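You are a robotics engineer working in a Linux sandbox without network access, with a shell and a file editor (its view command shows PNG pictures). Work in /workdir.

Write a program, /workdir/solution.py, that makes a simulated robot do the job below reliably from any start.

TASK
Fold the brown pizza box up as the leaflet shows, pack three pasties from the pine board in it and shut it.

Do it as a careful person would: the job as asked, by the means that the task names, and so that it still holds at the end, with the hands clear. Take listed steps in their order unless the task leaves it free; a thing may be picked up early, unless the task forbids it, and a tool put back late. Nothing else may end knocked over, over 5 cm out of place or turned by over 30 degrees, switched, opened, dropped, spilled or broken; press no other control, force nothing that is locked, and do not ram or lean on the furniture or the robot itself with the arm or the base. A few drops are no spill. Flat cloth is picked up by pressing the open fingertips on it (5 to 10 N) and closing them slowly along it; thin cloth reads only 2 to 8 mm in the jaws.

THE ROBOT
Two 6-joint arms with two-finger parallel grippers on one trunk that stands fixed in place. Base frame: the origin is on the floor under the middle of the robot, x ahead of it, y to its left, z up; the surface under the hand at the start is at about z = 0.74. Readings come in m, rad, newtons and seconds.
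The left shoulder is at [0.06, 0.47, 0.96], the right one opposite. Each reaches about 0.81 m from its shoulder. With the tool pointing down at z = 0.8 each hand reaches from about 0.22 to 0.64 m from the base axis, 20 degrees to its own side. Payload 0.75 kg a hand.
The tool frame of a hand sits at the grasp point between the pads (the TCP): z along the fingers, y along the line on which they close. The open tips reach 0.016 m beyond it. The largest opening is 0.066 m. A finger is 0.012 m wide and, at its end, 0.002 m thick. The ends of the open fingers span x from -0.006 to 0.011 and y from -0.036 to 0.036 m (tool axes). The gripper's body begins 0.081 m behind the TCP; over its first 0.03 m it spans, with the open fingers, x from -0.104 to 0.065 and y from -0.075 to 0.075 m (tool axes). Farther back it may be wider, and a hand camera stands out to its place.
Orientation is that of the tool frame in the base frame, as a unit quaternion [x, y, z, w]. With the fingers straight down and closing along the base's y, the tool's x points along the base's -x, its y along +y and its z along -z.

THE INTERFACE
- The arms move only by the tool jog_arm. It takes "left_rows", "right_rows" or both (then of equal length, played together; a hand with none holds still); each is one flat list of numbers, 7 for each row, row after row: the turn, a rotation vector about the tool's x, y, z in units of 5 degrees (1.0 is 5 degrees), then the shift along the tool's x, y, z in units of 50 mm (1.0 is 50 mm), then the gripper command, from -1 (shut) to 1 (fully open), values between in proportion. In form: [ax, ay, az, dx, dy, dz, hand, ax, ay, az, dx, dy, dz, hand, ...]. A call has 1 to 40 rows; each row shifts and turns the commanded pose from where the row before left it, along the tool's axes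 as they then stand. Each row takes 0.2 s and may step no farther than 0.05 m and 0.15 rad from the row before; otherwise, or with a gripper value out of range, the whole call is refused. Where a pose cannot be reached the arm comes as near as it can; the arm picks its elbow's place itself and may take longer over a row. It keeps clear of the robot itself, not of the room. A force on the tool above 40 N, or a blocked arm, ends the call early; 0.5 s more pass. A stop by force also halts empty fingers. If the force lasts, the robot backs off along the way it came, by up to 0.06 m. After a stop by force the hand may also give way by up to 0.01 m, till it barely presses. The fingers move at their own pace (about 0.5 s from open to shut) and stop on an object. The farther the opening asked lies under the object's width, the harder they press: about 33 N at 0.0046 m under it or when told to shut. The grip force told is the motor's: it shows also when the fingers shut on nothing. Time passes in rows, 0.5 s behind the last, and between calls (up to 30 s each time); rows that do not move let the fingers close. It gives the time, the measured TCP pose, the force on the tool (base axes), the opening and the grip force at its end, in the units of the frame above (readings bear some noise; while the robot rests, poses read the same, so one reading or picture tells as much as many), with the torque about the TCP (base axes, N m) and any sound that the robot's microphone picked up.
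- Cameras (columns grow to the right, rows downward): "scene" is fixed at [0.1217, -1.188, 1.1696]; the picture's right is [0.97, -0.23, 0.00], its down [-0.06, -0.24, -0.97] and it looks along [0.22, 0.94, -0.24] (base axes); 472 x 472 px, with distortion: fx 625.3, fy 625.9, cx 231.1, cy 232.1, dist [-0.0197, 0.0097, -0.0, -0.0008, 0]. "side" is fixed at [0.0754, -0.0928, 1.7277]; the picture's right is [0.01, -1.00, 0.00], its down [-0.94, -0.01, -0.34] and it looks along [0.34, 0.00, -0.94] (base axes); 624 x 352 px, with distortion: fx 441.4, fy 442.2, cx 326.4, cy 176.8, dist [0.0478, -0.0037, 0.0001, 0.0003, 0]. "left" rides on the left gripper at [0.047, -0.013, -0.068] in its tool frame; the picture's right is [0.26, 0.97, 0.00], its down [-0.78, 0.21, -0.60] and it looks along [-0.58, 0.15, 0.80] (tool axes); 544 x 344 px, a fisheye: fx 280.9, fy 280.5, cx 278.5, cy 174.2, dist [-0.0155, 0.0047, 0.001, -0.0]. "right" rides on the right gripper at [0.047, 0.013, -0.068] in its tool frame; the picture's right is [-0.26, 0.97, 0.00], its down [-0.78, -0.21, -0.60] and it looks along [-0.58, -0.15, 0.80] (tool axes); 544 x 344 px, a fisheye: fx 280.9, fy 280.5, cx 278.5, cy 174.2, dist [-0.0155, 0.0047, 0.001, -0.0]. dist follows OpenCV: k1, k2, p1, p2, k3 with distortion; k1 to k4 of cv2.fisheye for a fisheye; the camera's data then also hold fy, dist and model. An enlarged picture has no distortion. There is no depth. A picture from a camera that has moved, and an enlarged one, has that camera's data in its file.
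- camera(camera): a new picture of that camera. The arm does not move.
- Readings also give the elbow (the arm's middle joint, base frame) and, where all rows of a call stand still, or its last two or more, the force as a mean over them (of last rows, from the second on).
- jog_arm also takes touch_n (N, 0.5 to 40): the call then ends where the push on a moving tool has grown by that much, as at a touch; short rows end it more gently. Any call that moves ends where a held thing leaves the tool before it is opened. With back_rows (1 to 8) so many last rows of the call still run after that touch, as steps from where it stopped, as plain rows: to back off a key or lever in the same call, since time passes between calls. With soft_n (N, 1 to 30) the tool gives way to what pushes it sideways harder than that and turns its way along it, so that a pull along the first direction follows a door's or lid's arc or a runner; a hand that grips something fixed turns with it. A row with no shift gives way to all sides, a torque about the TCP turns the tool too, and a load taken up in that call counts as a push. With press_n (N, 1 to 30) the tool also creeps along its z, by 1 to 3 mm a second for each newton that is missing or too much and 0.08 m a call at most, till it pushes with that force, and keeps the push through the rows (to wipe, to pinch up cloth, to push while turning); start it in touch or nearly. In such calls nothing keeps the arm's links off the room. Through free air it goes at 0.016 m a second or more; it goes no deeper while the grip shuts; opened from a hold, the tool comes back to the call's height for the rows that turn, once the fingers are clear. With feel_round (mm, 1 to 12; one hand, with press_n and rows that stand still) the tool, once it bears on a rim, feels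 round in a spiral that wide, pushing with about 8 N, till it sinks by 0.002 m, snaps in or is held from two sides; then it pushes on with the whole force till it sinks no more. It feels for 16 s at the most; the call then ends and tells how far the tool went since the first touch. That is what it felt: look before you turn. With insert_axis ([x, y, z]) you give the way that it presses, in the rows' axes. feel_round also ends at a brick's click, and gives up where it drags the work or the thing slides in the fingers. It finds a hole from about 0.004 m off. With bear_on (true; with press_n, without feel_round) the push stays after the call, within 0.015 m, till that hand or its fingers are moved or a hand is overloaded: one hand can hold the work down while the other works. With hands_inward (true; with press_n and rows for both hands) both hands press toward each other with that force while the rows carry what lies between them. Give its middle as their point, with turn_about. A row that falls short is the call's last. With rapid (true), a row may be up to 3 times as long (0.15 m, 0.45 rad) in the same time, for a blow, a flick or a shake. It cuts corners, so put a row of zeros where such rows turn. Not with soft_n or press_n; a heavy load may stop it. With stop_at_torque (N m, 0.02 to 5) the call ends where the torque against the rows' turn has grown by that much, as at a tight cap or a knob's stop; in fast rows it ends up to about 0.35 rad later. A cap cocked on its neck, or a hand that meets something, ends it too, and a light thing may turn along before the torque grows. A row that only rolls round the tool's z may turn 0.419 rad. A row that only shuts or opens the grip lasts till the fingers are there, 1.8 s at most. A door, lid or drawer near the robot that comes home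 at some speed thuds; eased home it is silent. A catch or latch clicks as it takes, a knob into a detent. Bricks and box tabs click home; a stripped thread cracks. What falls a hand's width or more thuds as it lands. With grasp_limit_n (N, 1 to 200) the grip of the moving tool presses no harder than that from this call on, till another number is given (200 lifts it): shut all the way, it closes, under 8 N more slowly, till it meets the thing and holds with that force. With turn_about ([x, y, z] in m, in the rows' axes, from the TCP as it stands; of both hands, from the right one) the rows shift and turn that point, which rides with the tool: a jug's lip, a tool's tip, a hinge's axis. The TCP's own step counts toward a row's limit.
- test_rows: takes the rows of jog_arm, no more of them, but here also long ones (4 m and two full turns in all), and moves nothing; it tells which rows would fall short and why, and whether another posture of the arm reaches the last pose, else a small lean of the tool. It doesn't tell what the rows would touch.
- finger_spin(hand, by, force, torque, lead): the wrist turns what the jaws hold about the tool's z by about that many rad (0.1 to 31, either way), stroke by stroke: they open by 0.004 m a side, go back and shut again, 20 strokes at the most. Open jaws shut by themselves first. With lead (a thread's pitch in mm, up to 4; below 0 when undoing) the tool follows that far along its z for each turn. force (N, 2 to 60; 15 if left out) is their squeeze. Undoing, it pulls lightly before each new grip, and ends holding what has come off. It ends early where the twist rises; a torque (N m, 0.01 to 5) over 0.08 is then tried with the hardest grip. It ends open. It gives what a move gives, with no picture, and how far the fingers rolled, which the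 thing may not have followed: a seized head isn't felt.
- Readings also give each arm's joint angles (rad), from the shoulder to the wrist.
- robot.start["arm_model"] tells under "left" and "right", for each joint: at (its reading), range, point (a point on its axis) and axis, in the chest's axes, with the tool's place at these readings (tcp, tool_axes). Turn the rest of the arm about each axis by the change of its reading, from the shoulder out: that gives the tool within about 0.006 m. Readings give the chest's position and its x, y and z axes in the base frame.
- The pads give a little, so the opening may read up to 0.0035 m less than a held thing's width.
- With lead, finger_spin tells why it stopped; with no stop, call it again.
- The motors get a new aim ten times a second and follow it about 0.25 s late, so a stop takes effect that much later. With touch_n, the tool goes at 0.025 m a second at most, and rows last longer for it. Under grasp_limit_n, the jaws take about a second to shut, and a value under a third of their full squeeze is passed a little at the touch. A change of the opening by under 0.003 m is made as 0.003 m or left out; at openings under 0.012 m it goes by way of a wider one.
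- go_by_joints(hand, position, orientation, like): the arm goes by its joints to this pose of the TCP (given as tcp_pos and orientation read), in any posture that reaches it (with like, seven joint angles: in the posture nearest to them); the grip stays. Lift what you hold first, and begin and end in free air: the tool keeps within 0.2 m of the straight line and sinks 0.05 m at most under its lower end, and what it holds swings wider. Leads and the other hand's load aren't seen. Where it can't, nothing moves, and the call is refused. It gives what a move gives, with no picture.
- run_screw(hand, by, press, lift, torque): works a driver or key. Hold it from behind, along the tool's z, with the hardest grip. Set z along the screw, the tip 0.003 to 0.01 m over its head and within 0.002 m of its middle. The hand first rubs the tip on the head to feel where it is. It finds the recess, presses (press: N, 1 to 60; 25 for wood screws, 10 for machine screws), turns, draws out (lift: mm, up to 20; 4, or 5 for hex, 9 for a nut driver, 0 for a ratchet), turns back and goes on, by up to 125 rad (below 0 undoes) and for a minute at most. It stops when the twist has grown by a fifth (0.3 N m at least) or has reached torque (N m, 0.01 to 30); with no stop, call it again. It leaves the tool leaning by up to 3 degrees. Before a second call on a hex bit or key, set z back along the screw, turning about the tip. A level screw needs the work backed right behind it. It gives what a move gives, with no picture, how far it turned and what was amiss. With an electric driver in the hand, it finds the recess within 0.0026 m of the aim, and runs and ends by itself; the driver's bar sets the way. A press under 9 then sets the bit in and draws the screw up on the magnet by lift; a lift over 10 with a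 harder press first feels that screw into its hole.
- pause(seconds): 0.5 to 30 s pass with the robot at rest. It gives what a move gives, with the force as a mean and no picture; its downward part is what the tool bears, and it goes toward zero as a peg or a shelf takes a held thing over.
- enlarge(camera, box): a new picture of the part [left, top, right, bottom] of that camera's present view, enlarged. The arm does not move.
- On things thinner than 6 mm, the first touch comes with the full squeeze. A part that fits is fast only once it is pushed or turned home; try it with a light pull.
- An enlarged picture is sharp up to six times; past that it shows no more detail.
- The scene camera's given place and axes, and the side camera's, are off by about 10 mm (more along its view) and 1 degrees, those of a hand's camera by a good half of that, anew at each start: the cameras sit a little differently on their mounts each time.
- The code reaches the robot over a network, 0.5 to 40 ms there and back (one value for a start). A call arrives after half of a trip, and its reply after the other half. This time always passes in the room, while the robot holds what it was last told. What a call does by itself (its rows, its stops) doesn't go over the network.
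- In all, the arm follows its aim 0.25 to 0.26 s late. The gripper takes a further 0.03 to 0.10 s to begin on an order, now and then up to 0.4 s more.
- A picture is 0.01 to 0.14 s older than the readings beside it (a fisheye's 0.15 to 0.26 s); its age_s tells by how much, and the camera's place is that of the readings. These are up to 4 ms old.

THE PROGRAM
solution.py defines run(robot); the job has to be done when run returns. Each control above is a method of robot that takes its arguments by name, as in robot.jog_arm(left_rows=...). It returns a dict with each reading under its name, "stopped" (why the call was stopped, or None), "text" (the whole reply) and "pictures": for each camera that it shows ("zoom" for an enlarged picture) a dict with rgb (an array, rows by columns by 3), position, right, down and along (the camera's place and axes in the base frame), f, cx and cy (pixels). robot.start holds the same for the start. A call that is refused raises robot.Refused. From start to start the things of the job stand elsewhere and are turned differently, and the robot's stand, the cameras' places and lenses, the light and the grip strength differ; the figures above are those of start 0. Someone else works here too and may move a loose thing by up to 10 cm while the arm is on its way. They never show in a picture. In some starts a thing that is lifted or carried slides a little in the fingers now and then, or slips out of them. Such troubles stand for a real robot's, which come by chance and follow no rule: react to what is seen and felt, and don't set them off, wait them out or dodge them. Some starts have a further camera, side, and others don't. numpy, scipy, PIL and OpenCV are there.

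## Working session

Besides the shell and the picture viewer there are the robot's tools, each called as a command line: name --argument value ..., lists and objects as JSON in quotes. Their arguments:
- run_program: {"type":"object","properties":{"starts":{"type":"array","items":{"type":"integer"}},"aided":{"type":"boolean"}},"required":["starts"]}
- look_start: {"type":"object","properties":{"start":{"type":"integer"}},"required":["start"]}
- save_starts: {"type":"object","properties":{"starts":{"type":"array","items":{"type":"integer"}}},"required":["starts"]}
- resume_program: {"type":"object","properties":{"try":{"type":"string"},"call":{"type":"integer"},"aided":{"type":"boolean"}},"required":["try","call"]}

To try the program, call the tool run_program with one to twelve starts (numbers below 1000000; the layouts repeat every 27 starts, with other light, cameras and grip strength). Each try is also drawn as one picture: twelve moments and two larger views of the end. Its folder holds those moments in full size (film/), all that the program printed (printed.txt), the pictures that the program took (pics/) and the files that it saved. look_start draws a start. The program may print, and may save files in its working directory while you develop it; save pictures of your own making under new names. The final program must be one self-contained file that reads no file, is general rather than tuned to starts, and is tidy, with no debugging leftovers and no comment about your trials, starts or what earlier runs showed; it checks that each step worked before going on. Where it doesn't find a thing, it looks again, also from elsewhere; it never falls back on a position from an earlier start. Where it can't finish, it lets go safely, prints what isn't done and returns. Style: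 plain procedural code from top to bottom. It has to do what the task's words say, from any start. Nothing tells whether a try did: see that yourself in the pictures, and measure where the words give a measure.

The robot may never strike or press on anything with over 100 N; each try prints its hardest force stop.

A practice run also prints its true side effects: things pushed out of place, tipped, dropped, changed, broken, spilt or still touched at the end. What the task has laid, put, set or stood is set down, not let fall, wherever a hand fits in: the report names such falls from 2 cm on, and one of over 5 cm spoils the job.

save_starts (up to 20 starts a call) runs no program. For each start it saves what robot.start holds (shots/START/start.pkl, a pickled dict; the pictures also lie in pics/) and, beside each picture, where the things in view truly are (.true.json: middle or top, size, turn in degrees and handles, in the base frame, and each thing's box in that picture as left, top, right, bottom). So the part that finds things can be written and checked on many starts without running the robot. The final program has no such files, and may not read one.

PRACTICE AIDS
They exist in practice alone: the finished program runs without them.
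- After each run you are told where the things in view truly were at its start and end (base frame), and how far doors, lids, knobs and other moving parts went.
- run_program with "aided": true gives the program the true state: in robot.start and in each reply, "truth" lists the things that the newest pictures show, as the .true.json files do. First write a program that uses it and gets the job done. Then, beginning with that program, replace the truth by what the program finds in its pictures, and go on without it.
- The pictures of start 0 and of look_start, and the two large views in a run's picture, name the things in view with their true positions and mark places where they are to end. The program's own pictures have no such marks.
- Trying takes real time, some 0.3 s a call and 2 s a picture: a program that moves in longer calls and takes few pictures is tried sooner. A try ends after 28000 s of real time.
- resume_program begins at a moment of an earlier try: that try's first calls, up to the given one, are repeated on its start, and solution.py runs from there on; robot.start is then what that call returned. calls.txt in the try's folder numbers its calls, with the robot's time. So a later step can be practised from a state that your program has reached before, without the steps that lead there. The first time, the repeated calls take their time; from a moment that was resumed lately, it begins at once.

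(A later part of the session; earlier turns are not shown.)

```bash
cd /workdir; ls; ls src dev; wc -l src/* dev/*.py; cat src/a_base.py src/b_arms.py
```

```text
dev
leaf.png
m_scene0.png
m_scene1.png
m_scene2.png
m_side0.png
m_side1.png
m_side2.png
pics
runs
shots
solution.py
src
start0
summ.py
t.png
tops0.png
tops1.png
dev:
__pycache__
cal1.py
cal12.pkl
cal2.py
cal8.pkl
cam.py
f1.py
f2.py
geo.py
h.py
kin.py
lg.py
mont.py
mosaic.py
off.py
reach.py
sysid.py
sysid2.py
sysid3.py
t1.py
t2.py
t3.py
t4.py
tops.py
true_poses.npy
vis.py
w.py
x.py

src:
a_base.py
b_arms.py
c_sight.py
d_start.py
  165 src/a_base.py
  190 src/b_arms.py
  246 src/c_sight.py
   60 src/d_start.py
   12 dev/cal1.py
   31 dev/cal2.py
   25 dev/cam.py
   20 dev/f1.py
   61 dev/f2.py
   27 dev/geo.py
   54 dev/h.py
   27 dev/kin.py
    6 dev/lg.py
   15 dev/mont.py
   21 dev/mosaic.py
   80 dev/off.py
   26 dev/reach.py
   22 dev/sysid.py
   17 dev/sysid2.py
   16 dev/sysid3.py
   11 dev/t1.py
   19 dev/t2.py
    5 dev/t3.py
   14 dev/t4.py
   22 dev/tops.py
  117 dev/vis.py
   30 dev/w.py
  105 dev/x.py
 1444 total
"""Folds the pizza box as the leaflet shows, packs three pasties in it and shuts it.

Lengths are in mm and angles in degrees unless a name says otherwise. The box frame has its origin on the table
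under the middle of the box's bottom, u across the box (away from the robot), v toward the lid and z up.
"""
import cv2
import numpy as np
from scipy import ndimage
from scipy.spatial.transform import Rotation

HANDS = ('left', 'right')
SIDE = {'left': 1, 'right': -1}
TABLE = 740.0
OPEN = 66.0
DOWN = np.diag([-1.0, 1.0, -1.0])

NOW = {}      # the robot and its latest readings
ARM = {}      # each arm's model
AIM = {}      # what each hand was last told
EST = {}      # estimate of the arms' errors and of the box, with its covariance


class Trouble(Exception):
    """A step did not go as it should."""


def turn(axis, angle):
    x, y, z = axis
    k = np.array([[0, -z, y], [z, 0, -x], [-y, x, 0]], float)
    a = np.radians(angle)
    return np.eye(3) + np.sin(a) * k + (1 - np.cos(a)) * k @ k


def rx(angle):
    return turn((1, 0, 0), angle)


def ry(angle):
    return turn((0, 1, 0), angle)


def rz(angle):
    return turn((0, 0, 1), angle)


def to_rotvec(matrix):
    return Rotation.from_matrix(matrix).as_rotvec()


def from_rotvec(vector):
    return Rotation.from_rotvec(vector).as_matrix()


def squared_up(matrix):
    u, _, vt = np.linalg.svd(np.array(matrix, float))
    return u @ vt


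def cosd(angle):
    return np.cos(np.radians(angle))


def sind(angle):
    return np.sin(np.radians(angle))


# ---------------------------------------------------------------- the blank

def mirrored(points):
    return [(-u, v) for u, v in points]


def symmetric(points):
    return points + mirrored(points)[::-1]


def blank():
    """Panels of the flat blank: name -> (parent, point on the crease, axis of the crease, outline)."""
    panels = {
        'bottom': (None, None, None, symmetric([(91.5, -96.5), (91.5, 96.5)])),
        'front': ('bottom', (0, -96.5), (-1, 0), symmetric([(92, -144.5), (92, -96.5)])),
        'rim': ('front', (0, -144.5), (-1, 0), symmetric([(87.5, -151.4), (87.5, -144.5)])),
        'inner': ('rim', (0, -151.4), (-1, 0), symmetric(
            [(33, -196.5), (35, -199.5), (66, -199.5), (68, -196.5), (85.5, -196.5), (87.5, -151.4)])),
        'back': ('bottom', (0, 96.5), (1, 0), symmetric([(90, 96.5), (90, 144.8)])),
        'lid': ('back', (0, 144.8), (1, 0), symmetric([(87, 144.8), (87, 328)])),
        'flap': ('lid', (0, 328), (1, 0), symmetric([(81, 328), (71, 368)])),
    }
    wall = [(91.5, -93.2), (139.5, -93.2), (139.5, 93.2), (91.5, 93.2)]
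    front_ear = [(94.5, -93.2), (94.5, -153.5), (128, -153.5), (138, -133.5), (138, -93.2)]
    back_ear = [(94.5, 93.2), (94.5, 149), (128, 149), (138, 129), (138, 93.2)]
    wing = [(87, 152.5), (95, 154), (102, 158.5), (110, 165.5), (117, 175), (123, 185), (127.5, 196),
            (127.5, 305), (87, 320)]
    for s, name, side in ((-1, 'near', mirrored), (1, 'far', list)):
        panels[name] = ('bottom', (s * 91.5, 0), (0, -s), side(wall))
        panels[name + ' front ear'] = (name, (0, -93.2), (-1, 0), side(front_ear))
        panels[name + ' back ear'] = (name, (0, 93.2), (1, 0), side(back_ear))
        panels[name + ' wing'] = ('lid', (s * 87, 0), (0, -s), side(wing))
    return panels


def along_outlines(step, offset):
    """Points on all panels' outlines, with their directions and their panels' numbers."""
    points, directions, owners = [], [], []
    for i, panel in enumerate(PANELS.values()):
        corners = np.array(panel[3], float)
        for a, b in zip(corners, np.roll(corners, -1, 0)):
            length = np.linalg.norm(b - a)
            n = max(1, round(length / step))
            for t in (np.arange(n) + offset) / n:
                points.append([*(a + t * (b - a)), 0])
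                directions.append([*((b - a) / length), 0])
                owners.append(i)
    return np.array(points), np.array(directions), np.array(owners)


PANELS = blank()
NAMES = list(PANELS)
CARD = 3.0
EDGE_POINTS, EDGE_DIRECTIONS, EDGE_OWNERS = along_outlines(5, 0.5)
RING_POINTS, _, RING_OWNERS = along_outlines(8, 0)

# Where things stand in the estimate: for each arm its joints' offsets (rad), its foot's shift and its camera's
# shift and turn (rad); the box's place and yaw; the creases' angles; what is left over in a single picture.
SLOT = {'left': 0, 'right': 15, 'x': 30, 'y': 31, 'yaw': 32, **{n: 32 + i for i, n in enumerate(NAMES) if i}}
SPARE = 32 + len(NAMES)


def known(name):
    return EST['x'][SLOT[name]]


def expect(name, value=None, spread=0.0):
    """Says what one of the box's figures should now be, and how unsure that is."""
    i = SLOT[name]
    if value is None:
        EST['P'][i, i] += spread ** 2
    else:
        EST['x'][i] = value
        EST['P'][i, :] = EST['P'][:, i] = 0
        EST['P'][i, i] = spread ** 2 + 1e-4


def box_frame(x=None):
    x = EST['x'] if x is None else x
    return rz(x[SLOT['yaw']]), np.array([x[SLOT['x']], x[SLOT['y']], TABLE])


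def panel_frames(x):
    """For each panel the turn and shift that take the flat blank's points to the base frame."""
    frames = {'bottom': box_frame(x)}
    for name in NAMES[1:]:
        parent, point, axis, _ = PANELS[name]
        fold, pivot = turn((*axis, 0), x[SLOT[name]]), np.array([*point, CARD / 2])
        r, t = frames[parent]
        frames[name] = (r @ fold, r @ (pivot - fold @ pivot) + t)
    return frames


def placed(frames, points, owners):
    r = np.array([f[0] for f in frames.values()])[owners]
    t = np.array([f[1] for f in frames.values()])[owners]
    return np.einsum('nij,nj->ni', r, points) + t


# ---------------------------------------------------------------- the arms

JOINTS = [0, 1, 3, 4, 5, 6]
STIFFNESS = np.array([50, 265, 227, 20, 50, 10.0])       # N m / rad


def forward(hand, q):
    """The tool's place and turn at these joint angles, the Jacobian and the joints' places."""
    arm = ARM[hand]
    r, t, axes, points = np.eye(3), np.zeros(3), [], []
    for axis, point, angle in zip(arm['axes'], arm['points'], q - arm['at']):
        axes.append(r @ axis)
        points.append(r @ point + t)
        step = turn(axis, np.degrees(angle))
        r, t = r @ step, t + r @ (point - step @ point)
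    p, axes, points = r @ arm['p'] + t, np.array(axes), np.array(points)
    return p, r @ arm['R'], np.vstack([np.cross(axes, p - points).T, axes.T]), points


def inverse(hand, p, r, q):
    """Joint angles near q for this pose, and whether they reach it."""
    scale = np.repeat([1e-3, 1], 3)
    for _ in range(60):
        p0, r0, jacobian, _ = forward(hand, q)
        error = np.r_[p - p0, to_rotvec(r @ r0.T)] * scale
        if np.abs(error).max() < 1e-6:
            break
        j = jacobian * scale[:, None]
        step = np.linalg.solve(j.T @ j + 1e-6 * np.eye(6), j.T @ error)
        q = q + step * min(1, 0.3 / np.abs(step).max())
    low, high = ARM[hand]['range'].T
    return q, np.abs(error).max() < 1e-4 and (q > low).all() and (q < high).all()


def read_pose(hand):
    reading = NOW['reading']
    return 1000 * np.array(reading[hand + '_tcp_pos']), Rotation.from_quat(reading[hand + '_orientation']).as_matrix()


def read_joints(hand):
    return inverse(hand, *read_pose(hand), np.array(NOW['reading'][hand + '_joint angles'])[JOINTS])[0]


def opening(hand):
    return 1000 * NOW['reading'][hand + '_width']


def true_pose(hand, q, x=None):
    """Where the tool is when the motors read q."""
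    errors = (EST['x'] if x is None else x)[SLOT[hand]:]
    p, r, jacobian, _ = forward(hand, q + errors[:6])
    return p + errors[6:9], r, jacobian


def joints_for(hand, p, r, near):
    """What the motors must read for the tool to be at this pose, and whether they can."""
    errors = EST['x'][SLOT[hand]:]
    q, reached = inverse(hand, p - errors[6:9], r, near + errors[:6])
    return q - errors[:6], reached


def lead(hand, q, heading, force):
    """How far the soft joints' command has to lead against friction, weight and the force to be exerted."""
    _, _, jacobian, points = forward(hand, q)
    arm = np.hypot(*(points[4] - points[1])[:2]) / 1000 - 0.45
    forearm = np.hypot(*(points[4] - points[2])[:2]) / 1000 - 0.25
    friction = np.array([1.8, 13 + 26 * arm, 6.5 + 10 * forearm, 2.5, 2.5, 2.5])
    weight = np.array([0, -19 - 50 * arm, -7 - 40 * forearm, 0, 0, 0])
    return (heading * friction + weight + jacobian[:3].T @ force / STIFFNESS) / 1000


def begin(robot):
    NOW.update(robot=robot, reading=robot.start)
    arm_spread = np.r_[np.radians([0.8, 0.5, 0.8, 2.5, 2.5, 2.5]), [3] * 3, [6] * 3, np.radians([0.5] * 3)]
    spread = np.r_[arm_spread, arm_spread, np.full(SPARE + 6 - 30, 0.01)]
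    EST.update(x=np.zeros(SPARE + 6), P=np.diag(spread ** 2))
    chest = 1000 * np.array(robot.start['chest position'])
    for hand in HANDS:
        model = robot.start['arm_model'][hand]
        axes = np.array(model['axis'])[JOINTS]
        ARM[hand] = dict(at=np.array(model['at'])[JOINTS], range=np.array(model['range'])[JOINTS],
                         axes=axes / np.linalg.norm(axes, axis=1)[:, None],
                         points=1000 * np.array(model['point'])[JOINTS] + chest,
                         p=1000 * np.array(model['tcp']) + chest, R=squared_up(np.array(model['tool_axes']).T))
        p, q, still = read_pose(hand)[0], read_joints(hand), np.zeros(6)
        bias = inverse(hand, p, DOWN, q)[0] - q - lead(hand, q, still, np.zeros(3))
        AIM[hand] = dict(q=q, w=OPEN, F=np.zeros(3), heading=still, bias=bias, sent=(p, DOWN))


def aimed(hand):
    """The waypoint that a hand was last sent to."""
    p, r, _ = true_pose(hand, AIM[hand]['q'])
    return dict(p=p, R=r, w=AIM[hand]['w'], F=AIM[hand]['F'])


def plan(paths, speed, spin):
    """Each hand's aims, row by row, through its waypoints; the hands pass their waypoints together."""
    aims = {hand: [AIM[hand]] for hand in paths}
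    start = {hand: aimed(hand) for hand in paths}
    for i in range(max(map(len, paths.values()))):
        end = {hand: {**start[hand], 'rows': 1, **path[min(i, len(path) - 1)]} for hand, path in paths.items()}
        swing = {hand: to_rotvec(start[hand]['R'].T @ end[hand]['R']) for hand in paths}
        n = int(np.ceil(max(max(np.linalg.norm(end[h]['p'] - start[h]['p']) / speed, end[h]['rows'],
                                np.degrees(np.linalg.norm(swing[h])) / spin) for h in paths) - 1e-6))
        for t in np.arange(1, n + 1) / n:
            for hand in paths:
                a, b, last = start[hand], end[hand], aims[hand][-1]
                p, w, force = [a[k] + t * (np.asarray(b[k]) - a[k]) for k in 'pwF']
                q, reached = joints_for(hand, p, a['R'] @ from_rotvec(t * swing[hand]), last['q'])
                if not reached:
                    raise Trouble(f'the {hand} hand cannot reach {np.round(p)}')
                heading = np.clip(last['heading'] + (q - last['q']) / 0.001, -1, 1)
                sent = forward(hand, q + lead(hand, q, heading, force) + last['bias'])[:2]
                aims[hand].append(dict(last, q=q, w=w, F=force, heading=heading, sent=sent))
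        start = end
    return aims


def as_rows(aims):
    """Rows for jog_arm, each with the aim that it leaves; too long a step is split."""
    rows = {hand: [] for hand in aims}
    for i in range(1, len(next(iter(aims.values())))):
        steps = {h: (a[i]['sent'][0] - a[i - 1]['sent'][0], to_rotvec(a[i - 1]['sent'][1].T @ a[i]['sent'][1]))
                 for h, a in aims.items()}
        n = int(max(max(np.linalg.norm(shift) / 49, np.linalg.norm(swing) / 0.148) for shift, swing in steps.values())) + 1
        for hand, (shift, swing) in steps.items():
            (p, r), aim = aims[hand][i - 1]['sent'], aims[hand][i]
            for _ in range(n):
                row = [*np.degrees(swing / n) / 5, *r.T @ shift / n / 50, np.clip(2 * aim['w'] / OPEN - 1, -1, 1)]
                p, r = p + shift / n, r @ from_rotvec(swing / n)
                rows[hand].append(([float(v) for v in row], dict(aim, sent=(p, r))))
    return rows


def move(speed=30, spin=7, wait=0, trim=False, **args):
    """Moves the hands through their waypoints (left=[...], right=[...]) at speed mm and spin degrees a row.

    wait adds rows at rest; trim, for free air only, learns what is left of the arms' lag.
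    """
    paths = {hand: args.pop(hand) for hand in HANDS if hand in args}
    rows = as_rows(plan(paths, speed, spin))
    for hand_rows in rows.values():
        row, aim = hand_rows[-1]
        hand_rows += [([0.0] * 6 + row[6:], aim)] * wait
    for first in range(0, len(next(iter(rows.values()))), 40):
        parts = {hand: hand_rows[first:first + 40] for hand, hand_rows in rows.items()}
        reply = NOW['robot'].jog_arm(**{h + '_rows': [v for row, _ in part for v in row] for h, part in parts.items()}, **args)
        NOW['reading'] = reply
        short = reply['stopped'] or ('out of reach' in reply['text'] and 'a pose was out of reach')
        for hand, part in parts.items():
            AIM[hand] = part[-1][1]
            if short:
                AIM[hand] = dict(AIM[hand], q=read_joints(hand), F=np.zeros(3), sent=read_pose(hand))
        if short:
            raise Trouble(short)
    for hand in paths if trim else ():
        AIM[hand] = dict(AIM[hand], bias=AIM[hand]['bias'] + AIM[hand]['q'] - read_joints(hand))


def tip_offset(width, finger):
    return np.array([2.5, finger * width / 2, 16])


def at(point, r, width, finger=0, force=(0, 0, 0), rows=1, frame=None):
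    """A waypoint: fingertip -1 or 1 (0: their middle) at a point of the box frame, pushing with a force."""
    axes, origin = frame or box_frame()
    return dict(p=origin + axes @ (point - r @ tip_offset(width, finger)), R=axes @ r, w=width,
                F=axes @ np.array(force, float), rows=rows)


def tip(hand, finger=0):
    """Where a fingertip is, in the box frame."""
    p, r, _ = true_pose(hand, read_joints(hand))
    axes, origin = box_frame()
    return axes.T @ (p + r @ tip_offset(opening(hand), finger) - origin)


def across(hand, tilt=0, lean=20):
    """The tool's turn with the jaws across the box, leaning toward +u by tilt and toward its own arm by lean."""
    return ry(tilt) @ rx(-SIDE[hand] * lean) @ rz(-SIDE[hand] * 90) @ DOWN


def lengthwise(hand, tilt=0, lean=20):
    """The same with the jaws along the box."""
    return ry(tilt) @ rx(-SIDE[hand] * lean) @ DOWN


ROOM = (np.eye(3), np.array([0, 0, TABLE]))
```

```bash
cd /workdir; cat src/c_sight.py src/d_start.py; cat dev/h.py dev/w.py dev/off.py; cat solution.py
```

```text
# ---------------------------------------------------------------- seeing

# Outline of a fingertip in the hand's picture (tool x, distance from the pad, tool z), for the finger on the
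# camera's side and for the other one.
FINGERTIPS = np.array([[[-11.6, 2.3, -9], [-2.7, 0, 16.4], [7.7, 0, 16.4], [12.4, 12.1, -9]],
                       [[-11.1, 2.2, -9], [-2.7, 0, 15.6], [7.7, 0, 15.6], [12.3, 11.9, -9]]])


def snapshot(hand):
    """A picture of a hand's camera, with the joints' readings and the camera's nominal mount."""
    picture = dict(NOW['robot'].camera(camera=hand)['pictures'][hand])
    p, r = read_pose(hand)
    axes = squared_up(np.array([picture['right'], picture['down'], picture['along']]).T)
    place = 1000 * np.array(picture['position'])
    if 'mount' not in ARM[hand]:
        ARM[hand]['mount'] = (r.T @ axes, r.T @ (place - p))
    mount_axes, mount_place = ARM[hand]['mount']
    r = axes @ mount_axes.T
    picture.update(hand=hand, q=inverse(hand, place - r @ mount_place, r, read_joints(hand))[0], width=opening(hand))
    image = cv2.GaussianBlur(picture['rgb'].astype(np.float32), (0, 0), 0.7) + 4
    red, green, blue = np.moveaxis(image, -1, 0)
    colour = np.dstack([np.log(red / green), np.log(green / blue), np.log(green)])
    if 'table' not in ARM[hand]:
        ARM[hand]['table'] = np.median(colour[(colour[..., 0] < -0.08) & (colour[..., 1] > -0.04) & (green > 70)], 0)
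    warm, yellow, light = np.moveaxis(colour - ARM[hand]['table'], -1, 0)
    picture['table'] = ramp(-warm, -0.14, -0.08) * ramp(yellow, -0.16, -0.1) * ramp(light, -1.1, -0.9)
    picture['card'] = ramp(warm, 0.13, 0.19) * ramp(yellow, -0.05, 0.01) * ramp(light, -1.05, -0.85)
    picture['warmth'] = red - np.exp(ARM[hand]['table'][0]) * green
    picture['grey'] = image.mean(2)
    return picture


def ramp(value, low, high):
    return np.clip((value - low) / (high - low), 0, 1)


def sample(image, pixels):
    return ndimage.map_coordinates(image, [pixels[..., 1], pixels[..., 0]], order=1)


def mount(hand, x):
    axes, place = ARM[hand]['mount']
    errors = x[SLOT[hand]:]
    return from_rotvec(errors[12:15]) @ axes, place + errors[9:12]


def viewpoint(picture, x):
    """The camera's axes and place, and how its shift and turn depend on the estimate."""
    hand = picture['hand']
    p, r, jacobian = true_pose(hand, picture['q'], x)
    axes, place = mount(hand, x)
    slope, i = np.zeros((6, len(x))), SLOT[hand]
    slope[:, i:i + 6] = jacobian
    slope[:3, i:i + 6] += np.cross(jacobian[3:].T, r @ place).T
    slope[:3, i + 6:i + 9], slope[:3, i + 9:i + 12], slope[3:, i + 12:i + 15] = np.eye(3), r, r
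    slope[:, SPARE:] = np.eye(6)
    return (from_rotvec(x[SPARE + 3:]) @ r @ axes, p + r @ place + x[SPARE:SPARE + 3]), slope


def project(picture, view, points):
    local = (points - view[1]) @ view[0]
    radius = np.hypot(local[..., 0], local[..., 1])
    angle = np.arctan2(radius, local[..., 2])
    bent = angle * np.polyval([*picture['dist'][3::-1], 1], np.minimum(angle, 1.5) ** 2)
    return local[..., :2] * (bent / np.maximum(radius, 1e-6))[..., None] * [picture['f'], picture['fy']] \
        + [picture['cx'], picture['cy']]


def normals_of(picture, view, points, directions):
    """Unit normals of edges in the picture."""
    d = project(picture, view, points + 0.1 * directions) - project(picture, view, points)
    return np.c_[d[:, 1], -d[:, 0]] / np.maximum(np.linalg.norm(d, axis=1), 1e-9)[:, None]


def pull(picture, view, points, normals):
    """How many pixels each point moves along its normal for a mm along x, y and z."""
    pixels = project(picture, view, points)
    return np.stack([((project(picture, view, points + 0.1 * e) - pixels) * normals).sum(1) * 10 for e in np.eye(3)], 1)


def peak(values):
    """Place of each row's largest value, to a fraction of a step."""
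    i, j = np.arange(len(values)), np.clip(np.argmax(values, 1), 1, values.shape[1] - 2)
    before, here, after = values[i, j - 1], values[i, j], values[i, j + 1]
    return j + np.clip(0.5 * (before - after) / np.minimum(before - 2 * here + after, -1e-3), -1, 1), here


def improve(x, errors, slope, scale):
    """One robust step of the estimate toward zero errors; gives the new estimate and its covariance."""
    weights = 1 / (1 + (errors / scale) ** 2) / (2 * scale) ** 2
    gain = np.eye(len(x)) + EST['P'] @ slope.T @ (slope * weights[:, None])
    covariance = np.linalg.solve(gain, EST['P'])
    return EST['x'] + covariance @ slope.T @ (weights * (slope @ (x - EST['x']) - errors)), (covariance + covariance.T) / 2


def fit_mount(picture):
    """Finds where the camera sits on its hand from the fingertips in its picture."""
    hand = picture['hand']
    points, directions, middles = [], [], []
    for outline, side in zip(FINGERTIPS, (-SIDE[hand], SIDE[hand])):
        corners = (outline + [0, picture['width'] / 2, 0]) * [1, side, 1]
        for a, b in zip(corners, corners[1:]):
            for t in np.linspace(0.12, 0.88, 8):
                points.append(a + t * (b - a))
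                directions.append((b - a) / np.linalg.norm(b - a))
                middles.append(corners.mean(0))
    points, x, i = np.array(points), EST['x'].copy(), SLOT[hand] + 9
    view = mount(hand, x)
    normals = normals_of(picture, view, points, np.array(directions))
    outward = project(picture, view, points) - project(picture, view, np.array(middles))
    normals *= np.sign((outward * normals).sum(1))[:, None]
    shifts = np.mgrid[-18:19, -18:19, -18:19].reshape(3, -1).T
    pixels, light = project(picture, view, points[::2] - shifts[:, None]), np.log(picture['grey'] + 16)
    contrast = sample(light, pixels + 2.5 * normals[::2]) - sample(light, pixels - 2.5 * normals[::2])
    score = np.minimum(contrast, 0.5).mean(1)
    if score.max() < 0.3:
        return False
    x[i:i + 3] += shifts[np.argmax(score)]
    for reach in (5, 4, 3, 2, 2):
        view = mount(hand, x)
        steps = np.arange(-reach - 0.5, reach + 0.6, 0.5)
        line = sample(picture['grey'], project(picture, view, points)[:, None] + steps[:, None] * normals[:, None])
        where, rise = peak(line[:, 2:] - line[:, :-2])
        g, slope = pull(picture, view, points, normals), np.zeros((len(points), len(x)))
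        slope[:, i:i + 6] = -np.c_[g, np.cross(points - view[1], g)]
        x, covariance = improve(x, (reach - where / 2)[rise > 6], slope[rise > 6], reach / 4)
    EST.update(x=x, P=covariance)
    return True


def shadow(picture, view, frames):
    """The pixels that the box should cover."""
    mask = np.zeros(picture['grey'].shape, np.uint8)
    for z in (0, CARD):
        pixels = project(picture, view, placed(frames, RING_POINTS + [0, 0, z], RING_OWNERS))
        for i in range(len(NAMES)):
            cv2.fillPoly(mask, [np.round(pixels[RING_OWNERS == i] * 8).astype(np.int32)], 1, shift=3)
    return cv2.morphologyEx(mask, cv2.MORPH_CLOSE, np.ones((3, 3), np.uint8)).astype(np.float32)


def silhouette(picture, view, frames):
    """Points of the blank that should stand against the table, with their panels, pixels and outward normals."""
    mask = shadow(picture, view, frames)
    faces = [EDGE_POINTS + [0, 0, z] for z in (0, CARD)]
    low, high = [placed(frames, face, EDGE_OWNERS) for face in faces]
    normals = normals_of(picture, view, high, placed(frames, faces[1] + EDGE_DIRECTIONS, EDGE_OWNERS) - high)
    a, b = project(picture, view, low), project(picture, view, high)
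    half = np.abs(((a - b) * normals).sum(1))[:, None] / 2
    covered = [np.max([sample(mask, (a + b) / 2 + s * normals * (half + d)) for d in (2, 4)], 0) for s in (1, -1)]
    normals *= np.where(covered[0] < covered[1], 1, -1)[:, None]
    upper = (((b - a) * normals).sum(1) > 0)[:, None]
    pixels = np.where(upper, b, a)
    keep = (np.min(covered, 0) < 0.1) & (pixels > 5).all(1) & (pixels < np.array(mask.shape[::-1]) - 6).all(1)
    return np.where(upper, faces[1], faces[0])[keep], EDGE_OWNERS[keep], pixels[keep], normals[keep]


def card_edges(picture, pixels, normals, reach):
    """How far along each normal the card gives way to the table, and whether it does."""
    steps = np.arange(-reach - 4, reach + 5)
    lines = pixels[:, None] + steps[:, None] * normals[:, None]
    card, table, warmth = [sample(picture[k], lines) for k in ('card', 'table', 'warmth')]
    inside = card[:, 1:-7] + np.maximum(card[:, :-8], card[:, 2:-6])
    plausible = np.minimum(inside, table[:, 6:-2] + table[:, 7:-1]) > 1.2
    drop = warmth[:, 3:-5] - warmth[:, 5:-3]
    where, strength = peak(plausible * drop * np.exp(-0.5 * (steps[4:-4] / reach) ** 2))
    return where - reach, strength > 2.5


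def box_slope(picture, x, frames, points, owners, normals):
    """How the edges' pixels move with the estimate."""
    view, camera = viewpoint(picture, x)
    g = pull(picture, view, points, normals)
    slope = -np.c_[g, np.cross(points - view[1], g)] @ camera
    slope[:, SLOT['x']], slope[:, SLOT['y']] = g[:, 0], g[:, 1]
    slope[:, SLOT['yaw']] = np.radians(np.cross(points - frames['bottom'][1], g)[:, 2])
    for i, name in enumerate(NAMES):
        rows = owners == i
        while name != 'bottom':
            parent, point, axis, _ = PANELS[name]
            r, t = frames[parent]
            arms = points[rows] - r @ [*point, CARD / 2] - t
            slope[rows, SLOT[name]] = np.radians(np.cross(arms, g[rows]) @ r @ [*axis, 0])
            name = parent
    return slope


def fit_box(picture, x, reaches):
    """Fits the estimate to the card's outline; gives it, its covariance and how many edges agree and disagree."""
    for reach in reaches:
        view, frames = viewpoint(picture, x)[0], panel_frames(x)
        flat, owners, pixels, normals = silhouette(picture, view, frames)
        offsets, found = card_edges(picture, pixels, normals, reach)
        goals = (pixels + offsets[:, None] * normals)[found]
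        for _ in range(3):
            frames = panel_frames(x)
            points = placed(frames, flat[found], owners[found])
            errors = ((project(picture, viewpoint(picture, x)[0], points) - goals) * normals[found]).sum(1)
            slope = box_slope(picture, x, frames, points, owners[found], normals[found])
            x, covariance = improve(x, errors, slope, max(0.7, reach / 5))
    wrong = (sample(picture['table'], pixels - 4 * normals) > 0.7) | (sample(picture['card'], pixels + 4 * normals) > 0.7)
    return x, covariance, int((np.abs(errors) < 1.5).sum()), int(wrong.sum())


def guesses(picture, flat_panels, around, yaws):
    """The likeliest place of the box within around mm of where it was thought to be, from a view onto the table."""
    x, cell = EST['x'].copy(), 4
    half = int((around + 420) / cell)
    grid = np.mgrid[-half:half + 1, -half:half + 1].T * cell + x[[SLOT['x'], SLOT['y']]]
    pixels = project(picture, viewpoint(picture, x)[0], np.dstack([grid, np.full(grid.shape[:2], TABLE + CARD)]))
    seen = sample(picture['card'] - picture['table'], pixels).astype(np.float32)
    best = []
    for yaw in yaws:
        inside, size = np.zeros((2, 211, 211), np.uint8), 105
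        for i, name in enumerate(NAMES):
            corners = np.array(PANELS[name][3]) @ rz(yaw)[:2, :2].T / cell + size
            cv2.fillPoly(inside[int(name in flat_panels)], [np.round(corners * 8).astype(np.int32)], 1, shift=3)
        rim = cv2.dilate(inside[1], np.ones((11, 11), np.uint8)) > cv2.dilate(inside[0], np.ones((15, 15), np.uint8))
        pattern = np.where(inside[1] > 0, 0.5, -1.0 * rim).astype(np.float32)
        _, score, _, (i, j) = cv2.minMaxLoc(cv2.matchTemplate(seen, pattern, cv2.TM_CCORR))
        best.append((score, *grid[j + size, i + size], yaw))
    x[SLOT['x']:SLOT['x'] + 3] = max(best)[1:]
    return x


def look(hand, search=None, picture=None):
    """Updates the estimate from a new picture of one hand's camera; tells whether the box was recognised."""
    picture = picture or snapshot(hand)
    if not ARM[hand].get('mounted'):
        ARM[hand]['mounted'] = fit_mount(picture)
    i, before = SLOT[hand], dict(EST)
    EST.update(x=EST['x'].copy(), P=EST['P'].copy())
    EST['P'][i:i + 9, i:i + 9] += np.diag(np.r_[np.radians([0.03, 0.03, 0.03, 0.1, 0.1, 0.1]), [0.3] * 3] ** 2)
    EST['x'][SPARE:], EST['P'][SPARE:], EST['P'][:, SPARE:] = 0, 0, 0
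    EST['P'][SPARE:, SPARE:] = np.diag(np.r_[[0.5] * 3, np.radians([0.12] * 3)] ** 2)
    if search:
        around, yaws = search
        x = guesses(picture, [n for n in NAMES if n == 'bottom' or abs(known(n)) < 20], around, yaws)
        for name, spread in (('x', 30), ('y', 30), ('yaw', 8)):
            expect(name, x[SLOT[name]], spread)
    x, covariance, agree, disagree = fit_box(picture, EST['x'], (40, 30, 20, 12, 8, 5, 3, 3))
    NOW['seen'] = (picture, agree, disagree)
    recognised = agree >= 40 and disagree < 0.5 * agree
    EST.update(dict(x=x, P=covariance) if recognised else before)
    return recognised


# ---------------------------------------------------------------- finding and placing the blank

def mirror_pose(hand, x, y, z, r, width=OPEN):
    """A waypoint in the room, y being counted toward the hand's own side."""
    return at(np.array([x, SIDE[hand] * y, z]), r, width, frame=ROOM)


def survey():
    """Looks at the blank from several postures, which also tells how the arms differ from their readings."""
    move(**{h: [mirror_pose(h, 330, 160, 230, lengthwise(h, 0, 10))] for h in HANDS}, wait=2, trim=True)
    expect('x', 400)
    expect('y', 0)
    if not any(look(hand, search=(220, range(-60, 61, 4))) for hand in HANDS):
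        raise Trouble('the blank was not found')
    look('right')
    for x, y, z, tilt, lean in ((400, 200, 170, 0, 0), (350, 170, 110, -30, 10), (430, 170, 100, 25, 20), (390, 170, 70, 0, 10)):
        move(**{h: [mirror_pose(h, x, y, z, across(h, tilt, lean))] for h in HANDS}, wait=2, trim=True)
        for hand in HANDS:
            look(hand)


def together(*waypoints):
    """Turns a list of {hand: waypoint} into each hand's list of waypoints."""
    return {hand: [w[hand] for w in waypoints] for hand in waypoints[0]}


def loosen(shift=10, yaw=4):
    """The box has been handled, so it may have moved."""
    for name, spread in (('x', shift), ('y', shift), ('yaw', yaw)):
        expect(name, spread=spread)


def slide_blank(x, y):
    """Slides the blank under two fingertips, stroke by stroke, till it lies square to the robot at x, y."""
    spots = {'left': np.array([0, 230, 0]), 'right': np.array([0, -60, 0])}

    def tips(z, frame, push=0, drag=0, rows=1):
        return {h: dict(at(spot + [0, 0, z], across(h), 0, frame=frame, rows=rows), F=push * (drag * ways[h] - [0, 0, 1]))
                for h, spot in spots.items()}

    for _ in range(8):
        here = np.array([known('x'), known('y'), known('yaw')])
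        step = [x, y, 0] - here
        if np.hypot(*step[:2]) < 8 and abs(step[2]) < 2.5:
            return
        step *= min(1.25, 100 / (np.hypot(*step[:2]) + 4 * abs(step[2])))
        start, end = [(rz(p[2]), np.array([*p[:2], TABLE])) for p in (here, here + step)]
        ways = {h: end[0] @ spot + end[1] - start[0] @ spot - start[1] for h, spot in spots.items()}
        ways = {h: way / max(np.linalg.norm(way), 10) for h, way in ways.items()}
        move(**together(tips(70, start), tips(20, start)), wait=1, trim=True)
        move(**together(tips(3, start), tips(3, start, 8, rows=2), tips(3, start, 8, 0.6), tips(3, end, 8, 0.6)), speed=8, spin=2, wait=1)
        move(**together(tips(3, end), tips(25, end)), speed=15)
        move(**{h: [mirror_pose(h, x, 170 + SIDE[h] * y, 130, across(h, 0, 5))] for h in HANDS}, wait=2, trim=True)
        for name, value, spread in zip(('x', 'y', 'yaw'), here + 0.75 * step, (20, 20, 8)):
            expect(name, value, spread)
        look('right', search=(120, known('yaw') + np.arange(-24, 25, 4)))
        look('left')
    raise Trouble('the blank does not slide')


# development harness: loads the parts of the program, counts calls, keeps checkpoints and prints the truth
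import glob, pickle, copy, os, time, traceback
for _f in sorted(glob.glob('/workdir/src/[a-y]_*.py')): exec(compile(open(_f).read(),_f,'exec'))
np.set_printoptions(linewidth=200,suppress=True,precision=1)
TN={'left side':'near','right side':'far','front wall':'front','wall top':'rim','inner wall':'inner','back wall':'back','lid':'lid','lid flap':'flap',
    'left front ear':'near front ear','right front ear':'far front ear','left back ear':'near back ear','right back ear':'far back ear','left wing':'near wing','right wing':'far wing','left lid wing':'near wing','right lid wing':'far wing'}
DEV={'n':0,'truth':{},'marks':{},'pics':[],'log':[]}
class Proxy:
    def __init__(s,r): s.r=r; s.start=r.start; s.Refused=r.Refused
    def __getattr__(s,k):
        def f(**kw):
            r=getattr(s.r,k)(**kw); DEV['n']+=1; note(r)
            if k=='camera' and kw['camera'] in HANDS: DEV['pics'].append(dict(n=DEV['n'],hand=kw['camera'],pic=r['pictures'][kw['camera']],reading=slim(NOW['reading']),EST=copy.deepcopy(EST),truth=copy.deepcopy(DEV['truth'])))
            if k=='jog_arm':
                extra=[l for l in r['text'].split('\n') if not l.startswith(('left_','right_','chest','time_s','left joints allow','right joints allow','stops so far'))]
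                if extra: print('  !!',DEV['n'],' | '.join(extra)[:200])
                DEV['log'].append(dict(n=DEV['n'],r=slim(r),truth=copy.deepcopy(DEV['truth'])))
            return r
        return f
def slim(r): return {k:v for k,v in r.items() if k not in ('pictures','truth','text')}
def note(r):
    T=DEV['truth']; P=[]
    for t in r.get('truth') or []:
        n=t['name']
        if n=='brown pizza box': T['box']=t
        elif n.startswith('brown pizza box ') and 'now' in t: T[TN.get(n[16:],n[16:])]=t['now']
        elif n=='pasty': P.append(t)
        elif not n.startswith('brown'): T[n]=t
    if P: T['pasties']=P
def mark(name):
    DEV['marks'][name]=copy.deepcopy(dict(n=DEV['n'],ARM=ARM,AIM=AIM,EST=EST,NOW={k:(slim(v) if k=='reading' else v) for k,v in NOW.items() if k not in('robot','seen')},truth=DEV['truth']))
    print(f"[{name}: call {DEV['n']}, {NOW['reading']['time_s']:.0f} s]")
def save():
    pickle.dump(DEV['marks'],open('marks.pkl','wb')); pickle.dump(dict(pics=DEV['pics'],log=DEV['log'],ARM=ARM),open('log.pkl','wb'))
def init(robot,run=None,name=None):
    R=Proxy(robot); note(robot.start)
    if run is None: return begin(R)
    M=pickle.load(open(glob.glob(f'/workdir/runs/{run}*/marks.pkl')[0],'rb')); m=M[name]; DEV['marks']={k:v for k,v in M.items() if v['n']<=m['n']}
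    ARM.update(m['ARM']); AIM.update(m['AIM']); EST.update(m['EST']); NOW.update(m['NOW'],robot=R); DEV['n']=m['n']; DEV['truth']=dict(m['truth'],**DEV['truth'])
def pic(c='side'): return NOW['robot'].camera(camera=c)['pictures'][c]
def tb():
    t=DEV['truth'].get('box'); return '?' if not t else f"box {t['centre'][0]*1e3:.0f},{t['centre'][1]*1e3:.0f},{t['yaw']:.0f}"+(f" tilt{t['tilt']} z{t['centre'][2]*1e3-741:.0f}" if t['tilt'] else '')
def eb(): return f"est {known('x'):.1f},{known('y'):.1f},{known('yaw'):.1f}"
def sh(tag,hand=None,finger=0,*parts):
    o=f"{DEV['n']} {tag}"
    if hand: o+=f" {tip(hand,finger).round(1).tolist()} F{np.array(NOW['reading'][hand+'_force']).round().astype(int).tolist()} w{opening(hand):.0f}"
    print(o,*[f"{DEV['truth'].get(p,'?')}" for p in parts],tb())
def angles(): print('   true',' '.join(f"{''.join(w[0] for w in n.split()) if ' ' in n else n}={DEV['truth'].get(n,'?')}" for n in NAMES[1:] if DEV['truth'].get(n)),tb(),eb())
def guarded(f):
    def run(robot):
        try: f(robot)
        except Exception: print(traceback.format_exc()[-700:]); mark('error')
        save()
    return run
def other(h): return 'left' if h=='right' else 'right'
def wall(s,K,lean,tilt,hlean=35,vh=85,va=15,plean={"left":20,"right":20},top=40):
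    name='far' if s>0 else 'near'; Hh=other(K); fk=s*SIDE[K]
    def pinch(h,z,t,w,F=0,g=None,rows=1):
        a=at(np.array([s*81,SIDE[h]*72,z+5*sind(plean[h])+t/12]),across(h,-s*t,plean[h]),w,-s*SIDE[h],force=(0,0,-F),rows=rows)
        return a if g is None else dict(a,w=g)
    R=across(K,s*tilt,lean)
    def hook(u,z,F=(0,0,0),rows=1): return at(np.array([s*u,SIDE[K]*vh,z+5*sind(lean)]),R,OPEN,fk,force=F,rows=rows)
    def hold(z,F=0,Fu=0): return at(np.array([-s*10,SIDE[Hh]*va,z+5*sind(hlean)]),across(Hh,0,hlean),0,force=(s*Fu,0,-F),rows=2 if F and not Fu else 1)
    def on(a,r,off,Fu,Fz):
        return {K:hook(91.5+r*cosd(a)+off*sind(a),1.5+r*sind(a)-off*cosd(a),(-s*Fu,0,Fz)),Hh:hold(2,18,0.6*Fu)}
    P=14+2*s
    move(**{h:[pinch(h,70,-2.5,64),pinch(h,15,-2.5,64)] for h in HANDS},wait=1,trim=True)
    move(**{h:[pinch(h,2,-2.5,64),pinch(h,2,-2.5,64,P if h==Hh else 6,rows=2)] for h in HANDS},speed=10)
    move(**{Hh:[pinch(Hh,2,-2.5,59,P,44)]},wait=4,grasp_limit_n=10); sh('sq',Hh,s*SIDE[Hh],name)
    move(**{Hh:[pinch(Hh,2,6.5,59,P,44)],K:[pinch(K,2,0,64,6),pinch(K,2,0,64,P)]},spin=2.5); sh('lift',Hh,s*SIDE[Hh],name)
    move(**{K:[pinch(K,2,0,57,P,42)]},wait=4,grasp_limit_n=13); sh('sq2',K,fk,name)
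    w1=opening(Hh)+3
    move(**{Hh:[pinch(Hh,2,6.5,59,8,w1)]},wait=1); sh('open',K,fk,name)
    for t in (12,26,top):
        move(**{K:[pinch(K,2,t,opening(K),P-3,42)]},spin=3); sh(t,K,fk,name)
    w2=opening(K)
    move(**{K:[pinch(K,2,top,w2),pinch(K,20,top,w2),pinch(K,50,0,66)]},speed=10); sh('rest',K,fk,name)
    move(**{Hh:[pinch(Hh,2,6.5,59,0,w1),pinch(Hh,20,6.5,59,0,w1),pinch(Hh,50,0,66),hold(50),hold(15)],K:[pinch(K,50,0,66),hook(150,50),hook(150,30),hook(150,15)]},wait=1,trim=True,grasp_limit_n=200); mark(name+' set')
    move(**{Hh:[hold(2),hold(2,18)],K:[hook(148,3),hook(136,3)]},speed=8); sh('in',K,fk,name)
    for a,r,off,Fu,Fz in ((20,43,10,4,1),(30,42,9,6,3),(45,39,6,6,4),(60,35,3,6,3),(80,32,2,6,1),(100,32,2,7,-1),(120,32,2,7,-4),(135,32,2,6,-6),(145,32,2,6,-9),(153,32,2,5,-12)):
        move(**together(on(a,r,off,Fu,Fz)),speed=5); sh(a,K,fk,name,name+' front ear')
    move(**together(*[on(a,32,2,max(0,min(6,(a-85)*0.08))*sind(a),max(0,min(6,(a-85)*0.08))*cosd(a)) for a in range(145,60,-20)]),speed=10)
    move(**{K:[hook(115,90)]}); sh('rest',K,fk,name,name+' front ear',name+' back ear')
    move(**{Hh:[hold(2),hold(90)]})
exec(open('/workdir/dev/h.py').read())
from scipy.spatial import cKDTree, ConvexHull
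def surf(V,step=4):
    V=np.array(V,float); o=[]
    for s in ConvexHull(V).simplices:
        a,b,c=V[s]; n=int(max(np.linalg.norm(b-a),np.linalg.norm(c-a),np.linalg.norm(c-b))/step)+1
        o+=[a+(b-a)*i/n+(c-a)*j/n for i in range(n+1) for j in range(n+1-i)]
    return np.unique(np.round(np.array(o)/step*2)*step/2 if step>3 else np.round(o,1),axis=0)
def rect(x0,x1,y0,y1,z): return [(x,y,z) for x in (x0,x1) for y in (y0,y1)]
FING=surf(rect(-2.7,7.7,0,2,16)+rect(-24,29,6.5,32,-48),3); CARR=surf(rect(-22,27,2,36,-48)+rect(-20,24,0,40,-92),6)
BODY=np.vstack([surf(rect(-20,25,-55,55,-81)+rect(-20,25,-55,55,-100),7),surf(rect(-28,28,-38,38,-100)+rect(-28,28,-38,38,-215),8)])
BLOCK=surf([(x,y,z) for x,z in ((-104,-100),(-113,-122),(-75,-138),(-28,-132),(-28,-115)) for y in (-23,23)],6)
CAM=surf(rect(36,65,-12,12,-60)+rect(25,60,-12,12,-88),6)
def parts(h,q,w):
    p,R,_=true_pose(h,q); P={}
    for f in (-1,1): P['finger%+d'%f]=(FING+[0,w/2,0])*[1,f,1]; P['carr%+d'%f]=(CARR+[0,w/2,0])*[1,f,1]
    P.update(body=BODY,block=BLOCK,cam=CAM+[0,-13*SIDE[h],0])
    return {k:v@R.T+p for k,v in P.items()}
def panel_dist(P,name,frames):
    r,t=frames[name]; L=(P-t)@r; c=np.array(PANELS[name][3],np.float32); dz=np.abs(L[:,2]-1.5)-1.5
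    lo,hi=c.min(0),c.max(0); bb=np.maximum(np.maximum(lo-L[:,:2],L[:,:2]-hi),0); d=np.hypot(np.linalg.norm(bb,axis=1),np.maximum(dz,0))
    k=np.argsort(d)[:150]
    return min(np.hypot(max(0,-cv2.pointPolygonTest(c,(float(a),float(b)),True)),max(z,0)) for (a,b),z in zip(L[k,:2],dz[k]))
def near(h,lim=10,skip=()):
    F=panel_frames(EST['x']); o=[]
    for k,P in parts(h,AIM[h]['q'],AIM[h]['w']).items():
        for n in NAMES:
            if n in skip: continue
            d=panel_dist(P,n,F)
            if d<lim: o.append(f'{k}|{n}:{d:.0f}')
    return ' '.join(o)
WORST={}
def audit(aims):
    n=len(next(iter(aims.values())))
    def low(k,v,info=''):
        if v<WORST.get(k,(1e9,))[0]: WORST[k]=(v,info)
    for i in sorted(set([*range(1,n,2),n-1])):
        a={h:aims[h][i] if h in aims else AIM[h] for h in HANDS}; C={}
        for h in HANDS:
            q=a[h]['q']; P=parts(h,q,a[h]['w']); C[h]=np.vstack(list(P.values()))[::2]
            if h not in aims: continue
            m=np.minimum(q-ARM[h]['range'][:,0],ARM[h]['range'][:,1]-q); low(h[0]+' limit',m.min()*57.3,f'j{m.argmin()}'); low(h[0]+' q5',q[4]*57.3)
            low('stand',np.hypot(np.maximum(C[h][:,0]-165,0),np.maximum(C[h][:,2]-830,0)).min(),h[0])
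            for k in P:
                if not k.startswith('finger'): low('table',P[k][:,2].min()-740,h[0]+k)
        low('hands',cKDTree(C['left']).query(C['right'],distance_upper_bound=150)[0].min())
def report(tag=''):
    print(tag,' '.join(f'{k}={v[0]:.0f}{v[1]}' for k,v in sorted(WORST.items()))); WORST.clear()
_plan=plan
def plan(*a):
    aims=_plan(*a); audit(aims); return aims
def move(speed=30,spin=7,wait=0,trim=False,**args):
    paths={h:args.pop(h) for h in HANDS if h in args}
    for h,a in plan(paths,speed,spin).items(): AIM[h]=a[-1]
def read_joints(h): return AIM[h]['q'] if h in AIM else _rj(h)
def opening(h): return AIM[h]['w']
def look(*a,**k): return True
def pic(*a): pass
def sh(*a): pass
def angles(): pass
def mark(n): report(n)
class Fake:
    Refused=Exception
    def __init__(s,st): s.start=st
def _rj(hand): return inverse(hand,*read_pose(hand),np.array(NOW['reading'][hand+'_joint angles'])[JOINTS])[0]
def box(x,y,yaw=0):
    for k,v in zip(('x','y','yaw'),(x,y,yaw)): expect(k,v)
def fresh(x=400,y=20,yaw=0):
    AIM.clear(); begin(Fake(START)); box(x,y,yaw)
    move(**{h:[mirror_pose(h,400,200,170,across(h,0,0))] for h in HANDS}); WORST.clear()
START=pickle.load(open('/workdir/shots/8/start.pkl','rb')); fresh()
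def solve(h,w):
    best=None
    for q6 in (0,-1.5,1.5):
        q,ok=joints_for(h,w['p'],w['R'],np.array([SIDE[h]*0.7,0.5,1.0,0,1.4,q6]))
        if np.abs(forward(h,q)[0]-w['p']).max()<0.5:
            q[5]=(q[5]+np.pi)%(2*np.pi)-np.pi
            m=np.minimum(q-ARM[h]['range'][:,0],ARM[h]['range'][:,1]-q).min()
            if best is None or m>best[0]: best=(m,q)
    return best or (-9,None)
exec(open('/workdir/dev/h.py').read()); exec(open('/workdir/dev/w.py').read())
@guarded
def run(robot):
    init(robot,'030','slid')
    wall(-1,'right',15,18,30); mark('near'); pic(); angles()
```

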